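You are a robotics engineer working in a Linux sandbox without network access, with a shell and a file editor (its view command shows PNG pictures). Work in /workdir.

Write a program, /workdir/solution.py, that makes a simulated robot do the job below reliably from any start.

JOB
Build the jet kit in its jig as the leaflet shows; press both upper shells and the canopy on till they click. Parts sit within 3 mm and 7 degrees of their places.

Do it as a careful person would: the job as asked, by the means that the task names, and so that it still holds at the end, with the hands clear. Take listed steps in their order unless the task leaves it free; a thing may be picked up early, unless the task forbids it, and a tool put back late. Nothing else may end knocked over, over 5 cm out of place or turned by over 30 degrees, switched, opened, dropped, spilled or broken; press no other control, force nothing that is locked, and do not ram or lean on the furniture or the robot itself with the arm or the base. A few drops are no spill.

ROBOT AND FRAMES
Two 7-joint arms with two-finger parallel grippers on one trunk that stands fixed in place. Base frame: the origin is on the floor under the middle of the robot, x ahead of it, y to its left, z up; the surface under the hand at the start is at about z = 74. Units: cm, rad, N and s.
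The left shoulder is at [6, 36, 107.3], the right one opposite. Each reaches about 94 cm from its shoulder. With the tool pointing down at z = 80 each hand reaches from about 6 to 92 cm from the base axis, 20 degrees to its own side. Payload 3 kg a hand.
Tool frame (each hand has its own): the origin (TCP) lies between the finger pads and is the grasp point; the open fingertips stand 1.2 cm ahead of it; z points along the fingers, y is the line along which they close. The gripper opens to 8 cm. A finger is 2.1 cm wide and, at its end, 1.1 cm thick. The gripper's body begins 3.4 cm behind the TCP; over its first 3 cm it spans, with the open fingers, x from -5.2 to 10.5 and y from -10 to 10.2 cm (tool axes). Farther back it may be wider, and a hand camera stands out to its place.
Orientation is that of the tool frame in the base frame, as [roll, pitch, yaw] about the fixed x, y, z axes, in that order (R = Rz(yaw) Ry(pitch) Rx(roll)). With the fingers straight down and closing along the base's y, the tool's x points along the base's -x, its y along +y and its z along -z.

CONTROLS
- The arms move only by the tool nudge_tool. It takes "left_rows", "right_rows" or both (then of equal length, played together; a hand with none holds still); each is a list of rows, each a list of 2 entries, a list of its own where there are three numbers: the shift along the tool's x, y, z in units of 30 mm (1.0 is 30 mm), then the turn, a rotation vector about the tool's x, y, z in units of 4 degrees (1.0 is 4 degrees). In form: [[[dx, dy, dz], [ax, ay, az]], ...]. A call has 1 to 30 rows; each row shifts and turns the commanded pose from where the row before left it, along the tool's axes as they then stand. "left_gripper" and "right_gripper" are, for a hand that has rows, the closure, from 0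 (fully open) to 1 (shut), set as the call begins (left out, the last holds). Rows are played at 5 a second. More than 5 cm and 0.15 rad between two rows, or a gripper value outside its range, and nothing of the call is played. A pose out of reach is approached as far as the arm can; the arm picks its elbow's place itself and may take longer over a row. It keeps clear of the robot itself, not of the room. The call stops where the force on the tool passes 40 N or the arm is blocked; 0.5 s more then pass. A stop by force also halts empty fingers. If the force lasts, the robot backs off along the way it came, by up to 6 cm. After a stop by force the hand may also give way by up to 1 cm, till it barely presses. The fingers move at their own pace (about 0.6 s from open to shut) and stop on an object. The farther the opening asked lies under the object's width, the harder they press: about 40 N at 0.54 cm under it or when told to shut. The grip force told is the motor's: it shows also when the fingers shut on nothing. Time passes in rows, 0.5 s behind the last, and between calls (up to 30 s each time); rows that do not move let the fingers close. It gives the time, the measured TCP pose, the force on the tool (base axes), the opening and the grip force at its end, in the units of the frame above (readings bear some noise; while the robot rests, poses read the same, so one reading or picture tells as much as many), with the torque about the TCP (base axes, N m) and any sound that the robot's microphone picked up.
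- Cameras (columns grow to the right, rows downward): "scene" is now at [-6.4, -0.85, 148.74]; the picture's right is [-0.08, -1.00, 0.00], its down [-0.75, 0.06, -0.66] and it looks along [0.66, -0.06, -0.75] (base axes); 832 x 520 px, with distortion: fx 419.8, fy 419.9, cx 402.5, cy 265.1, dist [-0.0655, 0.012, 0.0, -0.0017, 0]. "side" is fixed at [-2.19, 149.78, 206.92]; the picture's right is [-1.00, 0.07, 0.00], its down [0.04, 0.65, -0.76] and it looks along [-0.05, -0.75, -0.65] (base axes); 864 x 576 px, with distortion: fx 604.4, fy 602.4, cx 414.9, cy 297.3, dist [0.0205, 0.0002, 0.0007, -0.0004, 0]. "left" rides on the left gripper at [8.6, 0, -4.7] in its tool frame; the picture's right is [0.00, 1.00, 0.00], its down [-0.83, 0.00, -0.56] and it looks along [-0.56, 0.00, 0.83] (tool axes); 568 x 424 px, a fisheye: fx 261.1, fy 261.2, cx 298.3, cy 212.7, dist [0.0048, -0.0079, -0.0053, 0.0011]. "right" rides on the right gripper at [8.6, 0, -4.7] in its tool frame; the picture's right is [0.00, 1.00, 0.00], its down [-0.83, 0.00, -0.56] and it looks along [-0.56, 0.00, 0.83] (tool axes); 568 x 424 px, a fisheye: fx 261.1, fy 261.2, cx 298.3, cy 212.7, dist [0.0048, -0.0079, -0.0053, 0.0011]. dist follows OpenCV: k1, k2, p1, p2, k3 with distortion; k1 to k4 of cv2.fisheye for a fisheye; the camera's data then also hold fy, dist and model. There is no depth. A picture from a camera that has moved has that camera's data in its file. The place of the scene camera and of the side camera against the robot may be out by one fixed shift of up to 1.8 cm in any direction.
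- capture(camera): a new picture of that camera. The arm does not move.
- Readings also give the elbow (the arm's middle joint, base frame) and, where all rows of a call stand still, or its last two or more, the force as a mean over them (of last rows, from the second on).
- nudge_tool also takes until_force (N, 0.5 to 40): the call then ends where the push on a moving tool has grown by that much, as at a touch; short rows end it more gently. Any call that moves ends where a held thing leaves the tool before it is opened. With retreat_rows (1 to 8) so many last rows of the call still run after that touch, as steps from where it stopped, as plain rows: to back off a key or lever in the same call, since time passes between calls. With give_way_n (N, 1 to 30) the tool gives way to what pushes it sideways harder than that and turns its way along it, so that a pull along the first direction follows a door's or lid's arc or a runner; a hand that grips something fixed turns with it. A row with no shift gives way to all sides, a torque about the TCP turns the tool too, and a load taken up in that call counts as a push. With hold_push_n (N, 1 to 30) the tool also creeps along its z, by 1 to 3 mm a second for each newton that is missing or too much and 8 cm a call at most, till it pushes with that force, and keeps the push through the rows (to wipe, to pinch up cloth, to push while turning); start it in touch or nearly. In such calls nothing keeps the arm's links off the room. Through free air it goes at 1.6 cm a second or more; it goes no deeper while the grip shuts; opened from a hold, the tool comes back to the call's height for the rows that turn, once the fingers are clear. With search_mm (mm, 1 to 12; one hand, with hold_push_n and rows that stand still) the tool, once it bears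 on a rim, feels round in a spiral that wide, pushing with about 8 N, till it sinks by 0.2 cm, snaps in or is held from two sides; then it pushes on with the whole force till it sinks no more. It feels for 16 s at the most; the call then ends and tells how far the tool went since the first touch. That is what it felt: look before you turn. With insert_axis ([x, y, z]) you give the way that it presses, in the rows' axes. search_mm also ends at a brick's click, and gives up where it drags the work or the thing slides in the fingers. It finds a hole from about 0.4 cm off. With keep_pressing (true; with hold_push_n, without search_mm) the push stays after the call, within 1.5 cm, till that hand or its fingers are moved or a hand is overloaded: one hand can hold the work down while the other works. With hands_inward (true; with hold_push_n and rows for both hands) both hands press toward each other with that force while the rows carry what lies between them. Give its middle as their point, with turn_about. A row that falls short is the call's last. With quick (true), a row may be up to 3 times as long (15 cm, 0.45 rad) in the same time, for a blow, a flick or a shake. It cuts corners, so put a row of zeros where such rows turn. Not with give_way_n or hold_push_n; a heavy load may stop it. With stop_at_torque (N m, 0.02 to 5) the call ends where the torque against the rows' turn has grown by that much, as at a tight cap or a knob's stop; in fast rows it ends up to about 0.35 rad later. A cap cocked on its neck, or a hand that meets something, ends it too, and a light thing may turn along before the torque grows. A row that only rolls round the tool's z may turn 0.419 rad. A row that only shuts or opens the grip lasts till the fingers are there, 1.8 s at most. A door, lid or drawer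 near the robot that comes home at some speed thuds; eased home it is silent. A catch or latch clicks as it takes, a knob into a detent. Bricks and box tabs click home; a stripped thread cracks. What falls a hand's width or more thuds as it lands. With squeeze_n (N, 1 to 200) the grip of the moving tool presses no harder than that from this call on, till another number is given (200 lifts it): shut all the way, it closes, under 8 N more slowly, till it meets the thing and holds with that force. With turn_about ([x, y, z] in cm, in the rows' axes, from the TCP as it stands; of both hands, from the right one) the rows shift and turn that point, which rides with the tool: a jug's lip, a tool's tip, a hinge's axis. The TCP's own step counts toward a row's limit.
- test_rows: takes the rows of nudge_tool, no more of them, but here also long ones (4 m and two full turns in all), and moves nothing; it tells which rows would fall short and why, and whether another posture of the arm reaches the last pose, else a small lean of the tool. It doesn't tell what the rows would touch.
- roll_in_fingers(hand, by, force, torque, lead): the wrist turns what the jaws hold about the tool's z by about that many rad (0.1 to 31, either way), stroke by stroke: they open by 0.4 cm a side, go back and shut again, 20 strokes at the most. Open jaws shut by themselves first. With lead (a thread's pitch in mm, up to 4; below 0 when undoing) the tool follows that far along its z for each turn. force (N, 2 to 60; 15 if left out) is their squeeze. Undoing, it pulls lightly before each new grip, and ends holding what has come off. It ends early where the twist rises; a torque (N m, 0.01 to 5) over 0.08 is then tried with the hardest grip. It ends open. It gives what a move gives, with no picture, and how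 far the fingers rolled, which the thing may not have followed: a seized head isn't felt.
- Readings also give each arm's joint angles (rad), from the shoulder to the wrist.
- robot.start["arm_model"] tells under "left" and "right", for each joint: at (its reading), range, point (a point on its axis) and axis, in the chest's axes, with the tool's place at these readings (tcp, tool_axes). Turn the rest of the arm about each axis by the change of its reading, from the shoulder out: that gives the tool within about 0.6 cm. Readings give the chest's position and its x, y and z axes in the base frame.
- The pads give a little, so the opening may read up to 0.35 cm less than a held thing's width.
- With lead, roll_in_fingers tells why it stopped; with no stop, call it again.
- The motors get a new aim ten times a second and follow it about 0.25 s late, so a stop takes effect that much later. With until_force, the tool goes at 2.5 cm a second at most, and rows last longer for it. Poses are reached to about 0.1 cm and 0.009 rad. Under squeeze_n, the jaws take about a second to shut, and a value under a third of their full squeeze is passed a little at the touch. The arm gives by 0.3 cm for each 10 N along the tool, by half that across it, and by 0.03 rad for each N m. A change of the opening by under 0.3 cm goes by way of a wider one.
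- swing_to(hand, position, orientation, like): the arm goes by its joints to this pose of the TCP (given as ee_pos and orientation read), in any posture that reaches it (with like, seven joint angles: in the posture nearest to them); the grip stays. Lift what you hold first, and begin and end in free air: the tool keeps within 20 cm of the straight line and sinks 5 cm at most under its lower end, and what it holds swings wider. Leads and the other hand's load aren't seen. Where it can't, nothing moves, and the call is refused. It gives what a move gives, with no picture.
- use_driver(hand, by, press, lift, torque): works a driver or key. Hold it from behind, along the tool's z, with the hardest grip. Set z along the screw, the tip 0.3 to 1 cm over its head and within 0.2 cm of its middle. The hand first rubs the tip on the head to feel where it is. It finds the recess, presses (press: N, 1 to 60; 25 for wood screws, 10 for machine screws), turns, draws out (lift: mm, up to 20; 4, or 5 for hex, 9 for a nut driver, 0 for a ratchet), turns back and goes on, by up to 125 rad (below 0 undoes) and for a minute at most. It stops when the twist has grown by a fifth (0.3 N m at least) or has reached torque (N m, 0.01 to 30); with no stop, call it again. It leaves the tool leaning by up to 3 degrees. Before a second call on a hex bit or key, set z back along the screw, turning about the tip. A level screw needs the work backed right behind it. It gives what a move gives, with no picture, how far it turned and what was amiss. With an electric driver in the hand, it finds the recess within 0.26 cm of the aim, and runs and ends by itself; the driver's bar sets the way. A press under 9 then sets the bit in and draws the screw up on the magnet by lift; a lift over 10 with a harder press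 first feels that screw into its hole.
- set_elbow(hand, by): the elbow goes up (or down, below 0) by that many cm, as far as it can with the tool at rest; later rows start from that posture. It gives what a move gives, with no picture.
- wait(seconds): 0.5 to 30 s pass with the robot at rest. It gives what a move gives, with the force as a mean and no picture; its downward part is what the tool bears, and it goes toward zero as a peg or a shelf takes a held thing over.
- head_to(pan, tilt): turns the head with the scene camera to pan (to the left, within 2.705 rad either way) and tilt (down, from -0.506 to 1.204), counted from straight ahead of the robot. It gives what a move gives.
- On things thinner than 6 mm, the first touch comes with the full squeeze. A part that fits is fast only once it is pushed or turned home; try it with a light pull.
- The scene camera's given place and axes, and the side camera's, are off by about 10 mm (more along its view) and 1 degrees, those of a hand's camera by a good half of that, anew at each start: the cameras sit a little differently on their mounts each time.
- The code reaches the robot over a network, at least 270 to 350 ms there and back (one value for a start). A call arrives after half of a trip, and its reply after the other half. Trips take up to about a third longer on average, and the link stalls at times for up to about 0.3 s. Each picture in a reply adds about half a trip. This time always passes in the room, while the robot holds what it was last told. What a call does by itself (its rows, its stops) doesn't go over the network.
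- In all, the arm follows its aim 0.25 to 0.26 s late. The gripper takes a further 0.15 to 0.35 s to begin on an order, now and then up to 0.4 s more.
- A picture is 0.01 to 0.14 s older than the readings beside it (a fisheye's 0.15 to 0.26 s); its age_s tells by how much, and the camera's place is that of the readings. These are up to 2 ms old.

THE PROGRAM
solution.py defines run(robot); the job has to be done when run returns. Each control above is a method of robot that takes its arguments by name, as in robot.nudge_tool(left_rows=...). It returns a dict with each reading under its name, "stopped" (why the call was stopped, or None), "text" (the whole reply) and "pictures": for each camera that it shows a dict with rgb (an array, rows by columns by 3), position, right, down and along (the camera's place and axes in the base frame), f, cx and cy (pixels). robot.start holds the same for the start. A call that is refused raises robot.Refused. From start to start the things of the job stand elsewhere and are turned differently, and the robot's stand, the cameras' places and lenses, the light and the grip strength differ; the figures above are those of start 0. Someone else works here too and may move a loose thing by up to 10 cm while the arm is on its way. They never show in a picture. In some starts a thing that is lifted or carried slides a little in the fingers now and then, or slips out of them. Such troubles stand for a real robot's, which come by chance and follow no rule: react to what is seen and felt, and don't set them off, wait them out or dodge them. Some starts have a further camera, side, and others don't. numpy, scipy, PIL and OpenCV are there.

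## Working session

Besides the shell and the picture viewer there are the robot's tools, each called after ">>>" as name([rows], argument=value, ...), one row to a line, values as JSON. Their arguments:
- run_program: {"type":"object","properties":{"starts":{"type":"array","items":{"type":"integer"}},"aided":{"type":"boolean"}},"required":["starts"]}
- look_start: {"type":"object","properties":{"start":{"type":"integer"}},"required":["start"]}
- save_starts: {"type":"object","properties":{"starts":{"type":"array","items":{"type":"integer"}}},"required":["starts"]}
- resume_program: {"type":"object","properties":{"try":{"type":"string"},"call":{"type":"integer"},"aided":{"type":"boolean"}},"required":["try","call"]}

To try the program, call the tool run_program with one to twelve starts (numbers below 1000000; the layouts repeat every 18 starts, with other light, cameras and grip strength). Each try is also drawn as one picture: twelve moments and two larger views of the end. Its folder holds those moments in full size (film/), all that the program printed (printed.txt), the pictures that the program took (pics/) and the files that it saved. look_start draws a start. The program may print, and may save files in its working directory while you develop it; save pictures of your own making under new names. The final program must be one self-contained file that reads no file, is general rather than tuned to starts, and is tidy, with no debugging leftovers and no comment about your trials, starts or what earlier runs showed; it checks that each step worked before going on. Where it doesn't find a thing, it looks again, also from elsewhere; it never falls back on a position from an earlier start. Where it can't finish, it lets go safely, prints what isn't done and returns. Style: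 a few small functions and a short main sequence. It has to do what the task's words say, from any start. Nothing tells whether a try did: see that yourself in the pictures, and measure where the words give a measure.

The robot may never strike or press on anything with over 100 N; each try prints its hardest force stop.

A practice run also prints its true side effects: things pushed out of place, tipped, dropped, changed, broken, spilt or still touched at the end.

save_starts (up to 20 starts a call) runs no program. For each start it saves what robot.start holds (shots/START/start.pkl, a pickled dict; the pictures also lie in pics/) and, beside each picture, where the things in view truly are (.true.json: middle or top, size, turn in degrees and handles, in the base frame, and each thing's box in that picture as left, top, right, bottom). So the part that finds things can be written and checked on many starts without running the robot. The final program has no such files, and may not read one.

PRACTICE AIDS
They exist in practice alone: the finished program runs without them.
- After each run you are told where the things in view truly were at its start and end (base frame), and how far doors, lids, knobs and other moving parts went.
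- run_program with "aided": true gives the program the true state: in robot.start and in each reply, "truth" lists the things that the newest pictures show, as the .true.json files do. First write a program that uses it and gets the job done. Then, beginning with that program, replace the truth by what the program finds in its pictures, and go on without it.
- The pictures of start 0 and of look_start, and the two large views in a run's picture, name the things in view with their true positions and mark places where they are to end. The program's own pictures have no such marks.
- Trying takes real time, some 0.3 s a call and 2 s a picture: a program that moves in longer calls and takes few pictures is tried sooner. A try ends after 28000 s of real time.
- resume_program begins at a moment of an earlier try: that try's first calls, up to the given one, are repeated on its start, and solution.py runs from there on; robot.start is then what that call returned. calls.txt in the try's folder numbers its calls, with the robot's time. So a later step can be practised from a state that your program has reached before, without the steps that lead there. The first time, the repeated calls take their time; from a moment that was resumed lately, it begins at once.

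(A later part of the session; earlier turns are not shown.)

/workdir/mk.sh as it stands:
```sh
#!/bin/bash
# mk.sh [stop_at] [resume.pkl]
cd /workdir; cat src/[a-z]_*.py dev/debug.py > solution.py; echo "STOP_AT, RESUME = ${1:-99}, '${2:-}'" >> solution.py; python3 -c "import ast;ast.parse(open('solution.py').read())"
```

>>> run_program(starts=[209,211,213,219,222,225,210,215], aided=false)

```text
start 209: the program ran to its end; ended at 2003 s after 979 calls; force stops 0; side effects: none; picture: runs/046_start209/film.png
truly, at the start (base frame, cm): nose ballast middle [64.4, 15.5, 75.7], turned -9.0 degrees; cockpit tub middle [47.1, 27.8, 75.7], turned -55.0 degrees; ejection seat middle [71.6, -23.2, 76.5], turned 21.0 degrees; ejection seat middle [46.0, -6.6, 75.5], turned -56.0 degrees; air intake middle [64.0, 39.4, 75.1], turned 164.0 degrees; jet engine middle [54.5, -11.2, 76.0], turned -180.0 degrees; exhaust nozzle middle [53.0, -29.1, 76.1], turned 18.0 degrees; port kit wing middle [72.8, -31.0, 76.7], turned -90.0 degrees; tail fin middle [52.5, -41.9, 77.9], turned -90.0 degrees; air intake middle [79.4, 21.5, 76.1], turned 77.0 degrees; jet engine middle [54.5, -21.0, 76.0], turned -180.0 degrees; exhaust nozzle middle [53.0, -34.9, 76.1], turned 18.0 degrees; starboard kit wing middle [71.7, -41.0, 76.7], turned -90.0 degrees; tail fin middle [57.3, -41.9, 77.9], turned -90.0 degrees; spar carrier middle [66.4, 28.4, 76.2], turned -177.0 degrees; tailplane middle [79.5, 33.4, 75.9], turned 54.0 degrees
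truly, at the end (base frame, cm): nose ballast middle [65.6, 8.7, 78.3], turned 90.0 degrees; cockpit tub middle [65.6, 4.1, 78.6], turned -90.0 degrees; ejection seat middle [65.6, 2.6, 79.5], turned -90.0 degrees; ejection seat middle [65.6, 5.3, 79.5], turned -90.0 degrees; air intake middle [62.5, 2.4, 78.7], turned -90.0 degrees; jet engine middle [67.3, -10.9, 78.6], turned 178.0 degrees; exhaust nozzle middle [67.3, -20.2, 78.7], turned 180.0 degrees; port kit wing middle [55.6, -6.3, 78.4], turned -90.0 degrees; tail fin middle [63.0, -16.2, 83.3], turned -90.0 degrees; air intake middle [68.7, 2.4, 78.7], turned -90.0 degrees; jet engine middle [63.9, -10.9, 78.6], turned 0.0 degrees; exhaust nozzle middle [63.9, -20.2, 78.7], turned 0.0 degrees; starboard kit wing middle [75.7, -6.6, 78.4], turned -91.0 degrees; tail fin middle [68.2, -16.1, 83.3], turned -90.0 degrees; spar carrier middle [65.6, -5.3, 78.8], turned 89.0 degrees; tailplane middle [65.6, -18.1, 78.5], turned -90.0 degrees
The jet is built.

start 211: the program ran to its end; ended at 2348 s after 1125 calls; force stops 0; side effects: none; picture: runs/046_start211/film.png
truly, at the start (base frame, cm): nose ballast middle [31.4, 0.2, 75.7], turned 9.0 degrees; cockpit tub middle [29.3, 16.7, 76.0], turned 165.0 degrees; ejection seat middle [27.4, -0.1, 75.5], turned -78.0 degrees; ejection seat middle [58.4, 33.3, 76.5], turned -170.0 degrees; air intake middle [52.4, 30.3, 76.1], turned 2.0 degrees; jet engine middle [34.5, 3.8, 76.0], turned -180.0 degrees; exhaust nozzle middle [33.0, -14.1, 76.1], turned 18.0 degrees; port kit wing middle [52.8, -16.0, 76.7], turned -90.0 degrees; tail fin middle [32.5, -26.9, 77.9], turned -90.0 degrees; air intake middle [46.0, 42.6, 76.1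], turned 107.0 degrees; jet engine middle [34.5, -6.0, 76.0], turned -180.0 degrees; exhaust nozzle middle [33.0, -19.9, 76.1], turned 18.0 degrees; starboard kit wing middle [51.7, -26.0, 76.7], turned -90.0 degrees; tail fin middle [37.3, -26.9, 77.9], turned -90.0 degrees; spar carrier middle [52.7, 37.0, 76.2], turned -90.0 degrees; tailplane middle [51.6, 55.8, 75.1], turned 1.0 degrees
truly, at the end (base frame, cm): nose ballast middle [45.6, 23.6, 78.3], turned 90.0 degrees; cockpit tub middle [45.6, 19.0, 78.6], turned -90.0 degrees; ejection seat middle [45.7, 17.5, 79.5], turned -89.0 degrees; ejection seat middle [45.7, 20.3, 79.5], turned -90.0 degrees; air intake middle [48.7, 17.4, 78.7], turned -90.0 degrees; jet engine middle [47.4, 4.1, 78.6], turned 9.0 degrees; exhaust nozzle middle [47.4, -5.2, 78.7], turned 0.0 degrees; port kit wing middle [35.6, 8.7, 78.4], turned -90.0 degrees; tail fin middle [43.0, -1.2, 83.3], turned -90.0 degrees; air intake middle [42.5, 17.4, 78.7], turned -90.0 degrees; jet engine middle [43.9, 4.0, 78.6], turned 0.0 degrees; exhaust nozzle middle [44.0, -5.2, 78.7], turned 0.0 degrees; starboard kit wing middle [55.7, 8.4, 78.4], turned -91.0 degrees; tail fin middle [48.2, -1.2, 83.3], turned -90.0 degrees; spar carrier middle [45.6, 9.7, 78.8], turned -91.0 degrees; tailplane middle [45.7, -3.1, 78.5], turned -90.0 degrees
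Trying again, as the fingers met something on their way round the ballast.
Trying again, as the rear shell slipped out of the fingers.
The jet is built.

start 213: the program ran to its end; ended at 2364 s after 1133 calls; force stops 0; side effects: none; picture: runs/046_start213/film.png
truly, at the start (base frame, cm): nose ballast middle [50.7, 20.2, 75.7], turned 155.0 degrees; cockpit tub middle [39.1, 15.9, 76.0], turned -61.0 degrees; ejection seat middle [32.1, -21.8, 75.5], turned 102.0 degrees; ejection seat middle [45.7, 26.7, 76.5], turned 118.0 degrees; air intake middle [63.6, 20.5, 76.1], turned 101.0 degrees; jet engine middle [39.5, -6.2, 76.0], turned 180.0 degrees; exhaust nozzle middle [38.0, -24.1, 76.1], turned 18.0 degrees; port kit wing middle [57.8, -26.0, 76.7], turned -90.0 degrees; tail fin middle [37.5, -37.0, 77.9], turned -90.0 degrees; air intake middle [60.0, 44.4, 74.7], turned -40.0 degrees; jet engine middle [39.5, -16.0, 76.0], turned 180.0 degrees; exhaust nozzle middle [38.0, -29.9, 76.1], turned 18.0 degrees; starboard kit wing middle [56.7, -36.0, 76.7], turned -90.0 degrees; tail fin middle [42.3, -37.0, 77.9], turned -90.0 degrees; spar carrier middle [57.7, 27.0, 76.2], turned -90.0 degrees; tailplane middle [47.8, 41.3, 75.9], turned 24.0 degrees
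truly, at the end (base frame, cm): nose ballast middle [50.6, 13.6, 78.3], turned -90.0 degrees; cockpit tub middle [50.6, 9.1, 78.6], turned -90.0 degrees; ejection seat middle [50.6, 7.5, 79.5], turned -90.0 degrees; ejection seat middle [50.6, 10.3, 79.5], turned -90.0 degrees; air intake middle [53.7, 7.4, 78.7], turned -90.0 degrees; jet engine middle [52.4, -5.9, 78.6], turned 180.0 degrees; exhaust nozzle middle [52.3, -15.3, 78.7], turned 164.0 degrees; port kit wing middle [40.6, -1.4, 78.4], turned -90.0 degrees; tail fin middle [48.0, -11.2, 83.3], turned -89.0 degrees; air intake middle [47.5, 7.4, 78.7], turned -90.0 degrees; jet engine middle [49.0, -5.9, 78.6], turned 180.0 degrees; exhaust nozzle middle [48.9, -15.2, 78.7], turned 0.0 degrees; starboard kit wing middle [60.6, -1.4, 78.4], turned -90.0 degrees; tail fin middle [53.2, -11.2, 83.3], turned -90.0 degrees; spar carrier middle [50.6, -0.3, 78.8], turned -90.0 degrees; tailplane middle [50.6, -13.1, 78.5], turned -90.0 degrees
Trying again, as the seat does not go in.
The jet is built.

start 219: the program ran to its end; ended at 2117 s after 1007 calls; force stops 0; side effects: none; picture: runs/046_start219/film.png
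truly, at the start (base frame, cm): nose ballast middle [38.8, 12.8, 75.7], turned 0.0 degrees; cockpit tub middle [34.0, 7.0, 76.0], turned -1.0 degrees; ejection seat middle [64.2, 6.9, 76.5], turned 120.0 degrees; ejection seat middle [33.6, -28.6, 76.5], turned -10.0 degrees; air intake middle [58.1, 46.4, 75.1], turned 155.0 degrees; jet engine middle [39.5, -6.2, 76.0], turned 180.0 degrees; exhaust nozzle middle [38.0, -24.1, 76.1], turned 18.0 degrees; port kit wing middle [57.8, -26.0, 76.7], turned -90.0 degrees; tail fin middle [37.5, -37.0, 77.9], turned -90.0 degrees; air intake middle [31.1, 14.4, 74.7], turned 65.0 degrees; jet engine middle [39.5, -16.0, 76.0], turned 180.0 degrees; exhaust nozzle middle [38.0, -29.9, 76.1], turned 18.0 degrees; starboard kit wing middle [56.7, -36.0, 76.7], turned -90.0 degrees; tail fin middle [42.3, -37.0, 77.9], turned -90.0 degrees; spar carrier middle [55.6, 27.6, 76.2], turned 112.0 degrees; tailplane middle [56.7, 37.0, 75.9], turned -90.0 degrees
truly, at the end (base frame, cm): nose ballast middle [50.6, 13.5, 78.3], turned -90.0 degrees; cockpit tub middle [50.6, 8.9, 78.6], turned -90.0 degrees; ejection seat middle [50.6, 10.2, 79.5], turned -90.0 degrees; ejection seat middle [50.6, 7.4, 79.5], turned -90.0 degrees; air intake middle [53.7, 7.3, 78.7], turned -90.0 degrees; jet engine middle [52.2, -6.1, 78.6], turned 1.0 degrees; exhaust nozzle middle [52.3, -15.3, 78.7], turned 180.0 degrees; port kit wing middle [40.5, -1.6, 78.4], turned -89.0 degrees; tail fin middle [48.1, -11.3, 83.3], turned -89.0 degrees; air intake middle [47.5, 7.3, 78.7], turned -90.0 degrees; jet engine middle [48.8, -6.1, 78.6], turned 2.0 degrees; exhaust nozzle middle [48.9, -15.3, 78.7], turned 0.0 degrees; starboard kit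 wing middle [60.6, -1.5, 78.4], turned -90.0 degrees; tail fin middle [53.3, -11.2, 83.3], turned -89.0 degrees; spar carrier middle [50.6, -0.4, 78.8], turned 90.0 degrees; tailplane middle [50.6, -13.2, 78.5], turned -90.0 degrees
The jet is built.

start 222: the program ran to its end; ended at 2276 s after 1122 calls; force stops 0; side effects: none; picture: runs/046_start222/film.png
truly, at the start (base frame, cm): nose ballast middle [48.6, 4.5, 75.7], turned 144.0 degrees; cockpit tub middle [53.0, 10.8, 76.0], turned 6.0 degrees; ejection seat middle [46.1, -17.0, 75.5], turned -64.0 degrees; ejection seat middle [46.1, 31.5, 74.7], turned -163.0 degrees; air intake middle [72.1, 26.0, 76.1], turned -75.0 degrees; jet engine middle [54.5, -1.2, 76.0], turned -180.0 degrees; exhaust nozzle middle [53.0, -19.1, 76.1], turned 18.0 degrees; port kit wing middle [72.8, -21.0, 76.7], turned -90.0 degrees; tail fin middle [52.5, -31.9, 77.9], turned -90.0 degrees; air intake middle [81.7, 49.9, 74.7], turned -32.0 degrees; jet engine middle [54.5, -11.0, 76.0], turned -180.0 degrees; exhaust nozzle middle [53.0, -24.9, 76.1], turned 18.0 degrees; starboard kit wing middle [71.7, -31.0, 76.7], turned -90.0 degrees; tail fin middle [57.3, -31.9, 77.9], turned -90.0 degrees; spar carrier middle [80.2, 33.1, 76.2], turned -85.0 degrees; tailplane middle [69.3, 50.9, 75.1], turned -165.0 degrees
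truly, at the end (base frame, cm): nose ballast middle [65.7, 18.7, 78.3], turned 90.0 degrees; cockpit tub middle [65.7, 14.1, 78.6], turned -90.0 degrees; ejection seat middle [65.7, 15.4, 79.5], turned -90.0 degrees; ejection seat middle [65.6, 12.6, 79.5], turned -90.0 degrees; air intake middle [68.8, 12.5, 78.7], turned -90.0 degrees; jet engine middle [67.3, -0.8, 78.6], turned 0.0 degrees; exhaust nozzle middle [67.4, -10.1, 78.7], turned 0.0 degrees; port kit wing middle [55.7, 3.7, 78.4], turned -89.0 degrees; tail fin middle [63.2, -6.1, 83.3], turned -89.0 degrees; air intake middle [62.6, 12.5, 78.7], turned -90.0 degrees; jet engine middle [64.0, -0.8, 78.6], turned 0.0 degrees; exhaust nozzle middle [64.0, -10.1, 78.7], turned 0.0 degrees; starboard kit wing middle [75.7, 3.7, 78.4], turned -90.0 degrees; tail fin middle [68.4, -6.0, 83.3], turned -89.0 degrees; spar carrier middle [65.7, 4.8, 78.8], turned -90.0 degrees; tailplane middle [65.7, -8.0, 78.5], turned -90.0 degrees
Trying again, as the left hand cannot get to its place.
Trying again, as the left hand cannot get to its place.
Trying again, as the fingers met something on their way round the intake.
The jet is built.

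start 225: the program ran to its end; ended at 2760 s after 1320 calls; force stops 0; side effects: none; picture: runs/046_start225/film.png
truly, at the start (base frame, cm): nose ballast middle [69.0, 22.9, 75.7], turned -145.0 degrees; cockpit tub middle [65.8, 2.1, 76.0], turned -170.0 degrees; ejection seat middle [78.9, 17.2, 76.5], turned 28.0 degrees; ejection seat middle [63.2, -2.5, 76.5], turned -141.0 degrees; air intake middle [73.5, 40.0, 74.7], turned -10.0 degrees; jet engine middle [64.5, -11.2, 76.0], turned -180.0 degrees; exhaust nozzle middle [63.0, -29.1, 76.1], turned 18.0 degrees; port kit wing middle [82.8, -31.0, 76.7], turned -90.0 degrees; tail fin middle [62.5, -41.9, 77.9], turned -90.0 degrees; air intake middle [83.0, 12.7, 76.1], turned 77.0 degrees; jet engine middle [64.5, -21.0, 76.0], turned -180.0 degrees; exhaust nozzle middle [63.0, -34.9, 76.1], turned 18.0 degrees; starboard kit wing middle [81.7, -41.0, 76.7], turned -90.0 degrees; tail fin middle [67.3, -41.9, 77.9], turned -90.0 degrees; spar carrier middle [82.7, 22.0, 76.2], turned -90.0 degrees; tailplane middle [89.1, 39.1, 75.4], turned 39.0 degrees
truly, at the end (base frame, cm): nose ballast middle [74.9, 8.8, 78.3], turned 91.0 degrees; cockpit tub middle [74.9, 4.2, 78.6], turned -89.0 degrees; ejection seat middle [74.9, 5.5, 79.5], turned -89.0 degrees; ejection seat middle [74.9, 2.7, 79.5], turned -89.0 degrees; air intake middle [71.8, 2.5, 78.7], turned -89.0 degrees; jet engine middle [76.7, -10.8, 78.6], turned 180.0 degrees; exhaust nozzle middle [76.9, -20.1, 78.7], turned 1.0 degrees; port kit wing middle [65.0, -6.4, 78.4], turned -89.0 degrees; tail fin middle [72.6, -16.1, 83.3], turned -89.0 degrees; air intake middle [78.0, 2.6, 78.7], turned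 -89.0 degrees; jet engine middle [73.3, -10.8, 78.6], turned 137.0 degrees; exhaust nozzle middle [73.5, -20.1, 78.7], turned 3.0 degrees; starboard kit wing middle [85.1, -6.1, 78.4], turned -89.0 degrees; tail fin middle [77.8, -16.0, 83.3], turned -89.0 degrees; spar carrier middle [75.0, -5.2, 78.8], turned -89.0 degrees; tailplane middle [75.2, -17.9, 78.5], turned -89.0 degrees
Trying again, as the rear shell slipped out of the fingers.
The jet is built.

start 210: the program ran to its end; ended at 1959 s after 948 calls; force stops 0; side effects: none; picture: runs/046_start210/film.png
truly, at the start (base frame, cm): nose ballast middle [40.3, -2.9, 75.7], turned -108.0 degrees; cockpit tub middle [38.1, 4.3, 76.0], turned 42.0 degrees; ejection seat middle [44.8, 32.2, 76.5], turned -175.0 degrees; ejection seat middle [39.1, -32.8, 76.5], turned 156.0 degrees; air intake middle [70.8, 24.9, 76.1], turned -76.0 degrees; jet engine middle [44.5, -6.2, 76.0], turned -180.0 degrees; exhaust nozzle middle [43.0, -24.1, 76.1], turned 18.0 degrees; port kit wing middle [62.8, -26.0, 76.7], turned -90.0 degrees; tail fin middle [42.5, -36.9, 77.9], turned -90.0 degrees; air intake middle [70.4, 12.7, 76.1], turned 174.0 degrees; jet engine middle [44.5, -16.0, 76.0], turned -180.0 degrees; exhaust nozzle middle [43.0, -29.9, 76.1], turned 18.0 degrees; starboard kit wing middle [61.7, -36.0, 76.7], turned -90.0 degrees; tail fin middle [47.3, -36.9, 77.9], turned -90.0 degrees; spar carrier middle [55.0, 23.4, 76.2], turned 65.0 degrees; tailplane middle [68.4, 39.7, 75.9], turned 116.0 degrees
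truly, at the end (base frame, cm): nose ballast middle [55.6, 13.7, 78.3], turned -90.0 degrees; cockpit tub middle [55.6, 9.1, 78.6], turned -90.0 degrees; ejection seat middle [55.6, 10.4, 79.5], turned -90.0 degrees; ejection seat middle [55.6, 7.6, 79.5], turned -90.0 degrees; air intake middle [52.5, 7.4, 78.7], turned -90.0 degrees; jet engine middle [57.4, -5.9, 78.6], turned 180.0 degrees; exhaust nozzle middle [57.4, -15.2, 78.7], turned 0.0 degrees; port kit wing middle [45.6, -1.4, 78.4], turned -90.0 degrees; tail fin middle [53.1, -11.2, 83.3], turned -89.0 degrees; air intake middle [58.7, 7.5, 78.7], turned -90.0 degrees; jet engine middle [54.0, -5.9, 78.6], turned 179.0 degrees; exhaust nozzle middle [54.0, -15.2, 78.7], turned 0.0 degrees; starboard kit wing middle [65.7, -1.4, 78.4], turned -90.0 degrees; tail fin middle [58.3, -11.1, 83.3], turned -90.0 degrees; spar carrier middle [55.6, -0.3, 78.8], turned 90.0 degrees; tailplane middle [55.6, -13.1, 78.5], turned -90.0 degrees
The jet is built.

start 215: the program ran to its end; ended at 2332 s after 1088 calls; force stops 0; side effects: none; picture: runs/046_start215/film.png
truly, at the start (base frame, cm): nose ballast middle [60.5, 39.2, 74.7], turned 132.0 degrees; cockpit tub middle [61.4, -3.0, 76.0], turned -62.0 degrees; ejection seat middle [92.1, 17.0, 76.5], turned 133.0 degrees; ejection seat middle [55.5, -15.4, 75.5], turned -51.0 degrees; air intake middle [67.8, 21.1, 76.1], turned 133.0 degrees; jet engine middle [64.5, -11.2, 76.0], turned -180.0 degrees; exhaust nozzle middle [63.0, -29.1, 76.1], turned 18.0 degrees; port kit wing middle [82.8, -31.0, 76.7], turned -90.0 degrees; tail fin middle [62.5, -41.9, 77.9], turned -90.0 degrees; air intake middle [88.3,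 5.3, 76.1], turned 30.0 degrees; jet engine middle [64.5, -21.0, 76.0], turned -180.0 degrees; exhaust nozzle middle [63.0, -34.9, 76.1], turned 18.0 degrees; starboard kit wing middle [81.7, -41.0, 76.7], turned -90.0 degrees; tail fin middle [67.3, -41.9, 77.9], turned -90.0 degrees; spar carrier middle [75.3, 22.9, 76.2], turned -2.0 degrees; tailplane middle [82.2, 41.7, 75.0], turned -34.0 degrees
truly, at the end (base frame, cm): nose ballast middle [75.1, 8.8, 78.3], turned -90.0 degrees; cockpit tub middle [75.2, 4.2, 78.6], turned -89.0 degrees; ejection seat middle [75.2, 2.7, 79.5], turned -89.0 degrees; ejection seat middle [75.2, 5.5, 79.5], turned -89.0 degrees; air intake middle [72.1, 2.5, 78.7], turned -89.0 degrees; jet engine middle [76.9, -10.7, 78.6], turned 1.0 degrees; exhaust nozzle middle [77.1, -20.1, 78.7], turned -180.0 degrees; port kit wing middle [65.2, -6.3, 78.4], turned -89.0 degrees; tail fin middle [72.8, -16.0, 83.3], turned -89.0 degrees; air intake middle [78.2, 2.6, 78.7], turned -90.0 degrees; jet engine middle [73.6, -10.8, 78.6], turned 1.0 degrees; exhaust nozzle middle [73.7, -20.1, 78.7], turned 1.0 degrees; starboard kit wing middle [85.3, -6.2, 78.4], turned -90.0 degrees; tail fin middle [78.0, -16.0, 83.3], turned -89.0 degrees; spar carrier middle [75.3, -5.2, 78.8], turned -90.0 degrees; tailplane middle [75.3, -17.9, 78.5], turned -90.0 degrees
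Trying again, as the ballast does not go in.
The jet is built.
```

View /workdir/runs/046_start225/film.png

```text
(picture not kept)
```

```bash
cd /workdir; ls runs/046_start225 runs/046_start225/film; ls runs/046_start225/pics | tail -8; ls runs/046_start225/pics | wc -l; tail -5 runs/046_start225/calls.txt; for r in runs/045_* runs/046_*; do echo $r $(grep -ci click $r/calls.txt); done
```

```text
runs/046_start225:
calls.txt
film
film.png
pics
printed.txt
solution.py

runs/046_start225/film:
00_0s.png
01_51s.png
02_148s.png
03_240s.png
04_384s.png
05_594s.png
06_917s.png
07_1131s.png
08_1417s.png
09_1783s.png
10_2338s.png
11_2760s.png
945_right.json
945_right.png
958_right.json
958_right.png
961_right.json
961_right.png
986_right.json
986_right.png
666
1316 2748.9 s capture
1317 2752.4 s nudge_tool
1318 2752.8 s capture
1319 2757.3 s nudge_tool
1320 2759.9 s swing_to
runs/045_start198 0
runs/045_start199 0
runs/045_start200 0
runs/045_start202 0
runs/045_start203 0
runs/045_start205 0
runs/045_start206 0
runs/045_start208 0
runs/046_start209 0
runs/046_start210 0
runs/046_start211 0
runs/046_start213 0
runs/046_start215 0
runs/046_start219 0
runs/046_start222 0
runs/046_start225 0
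```

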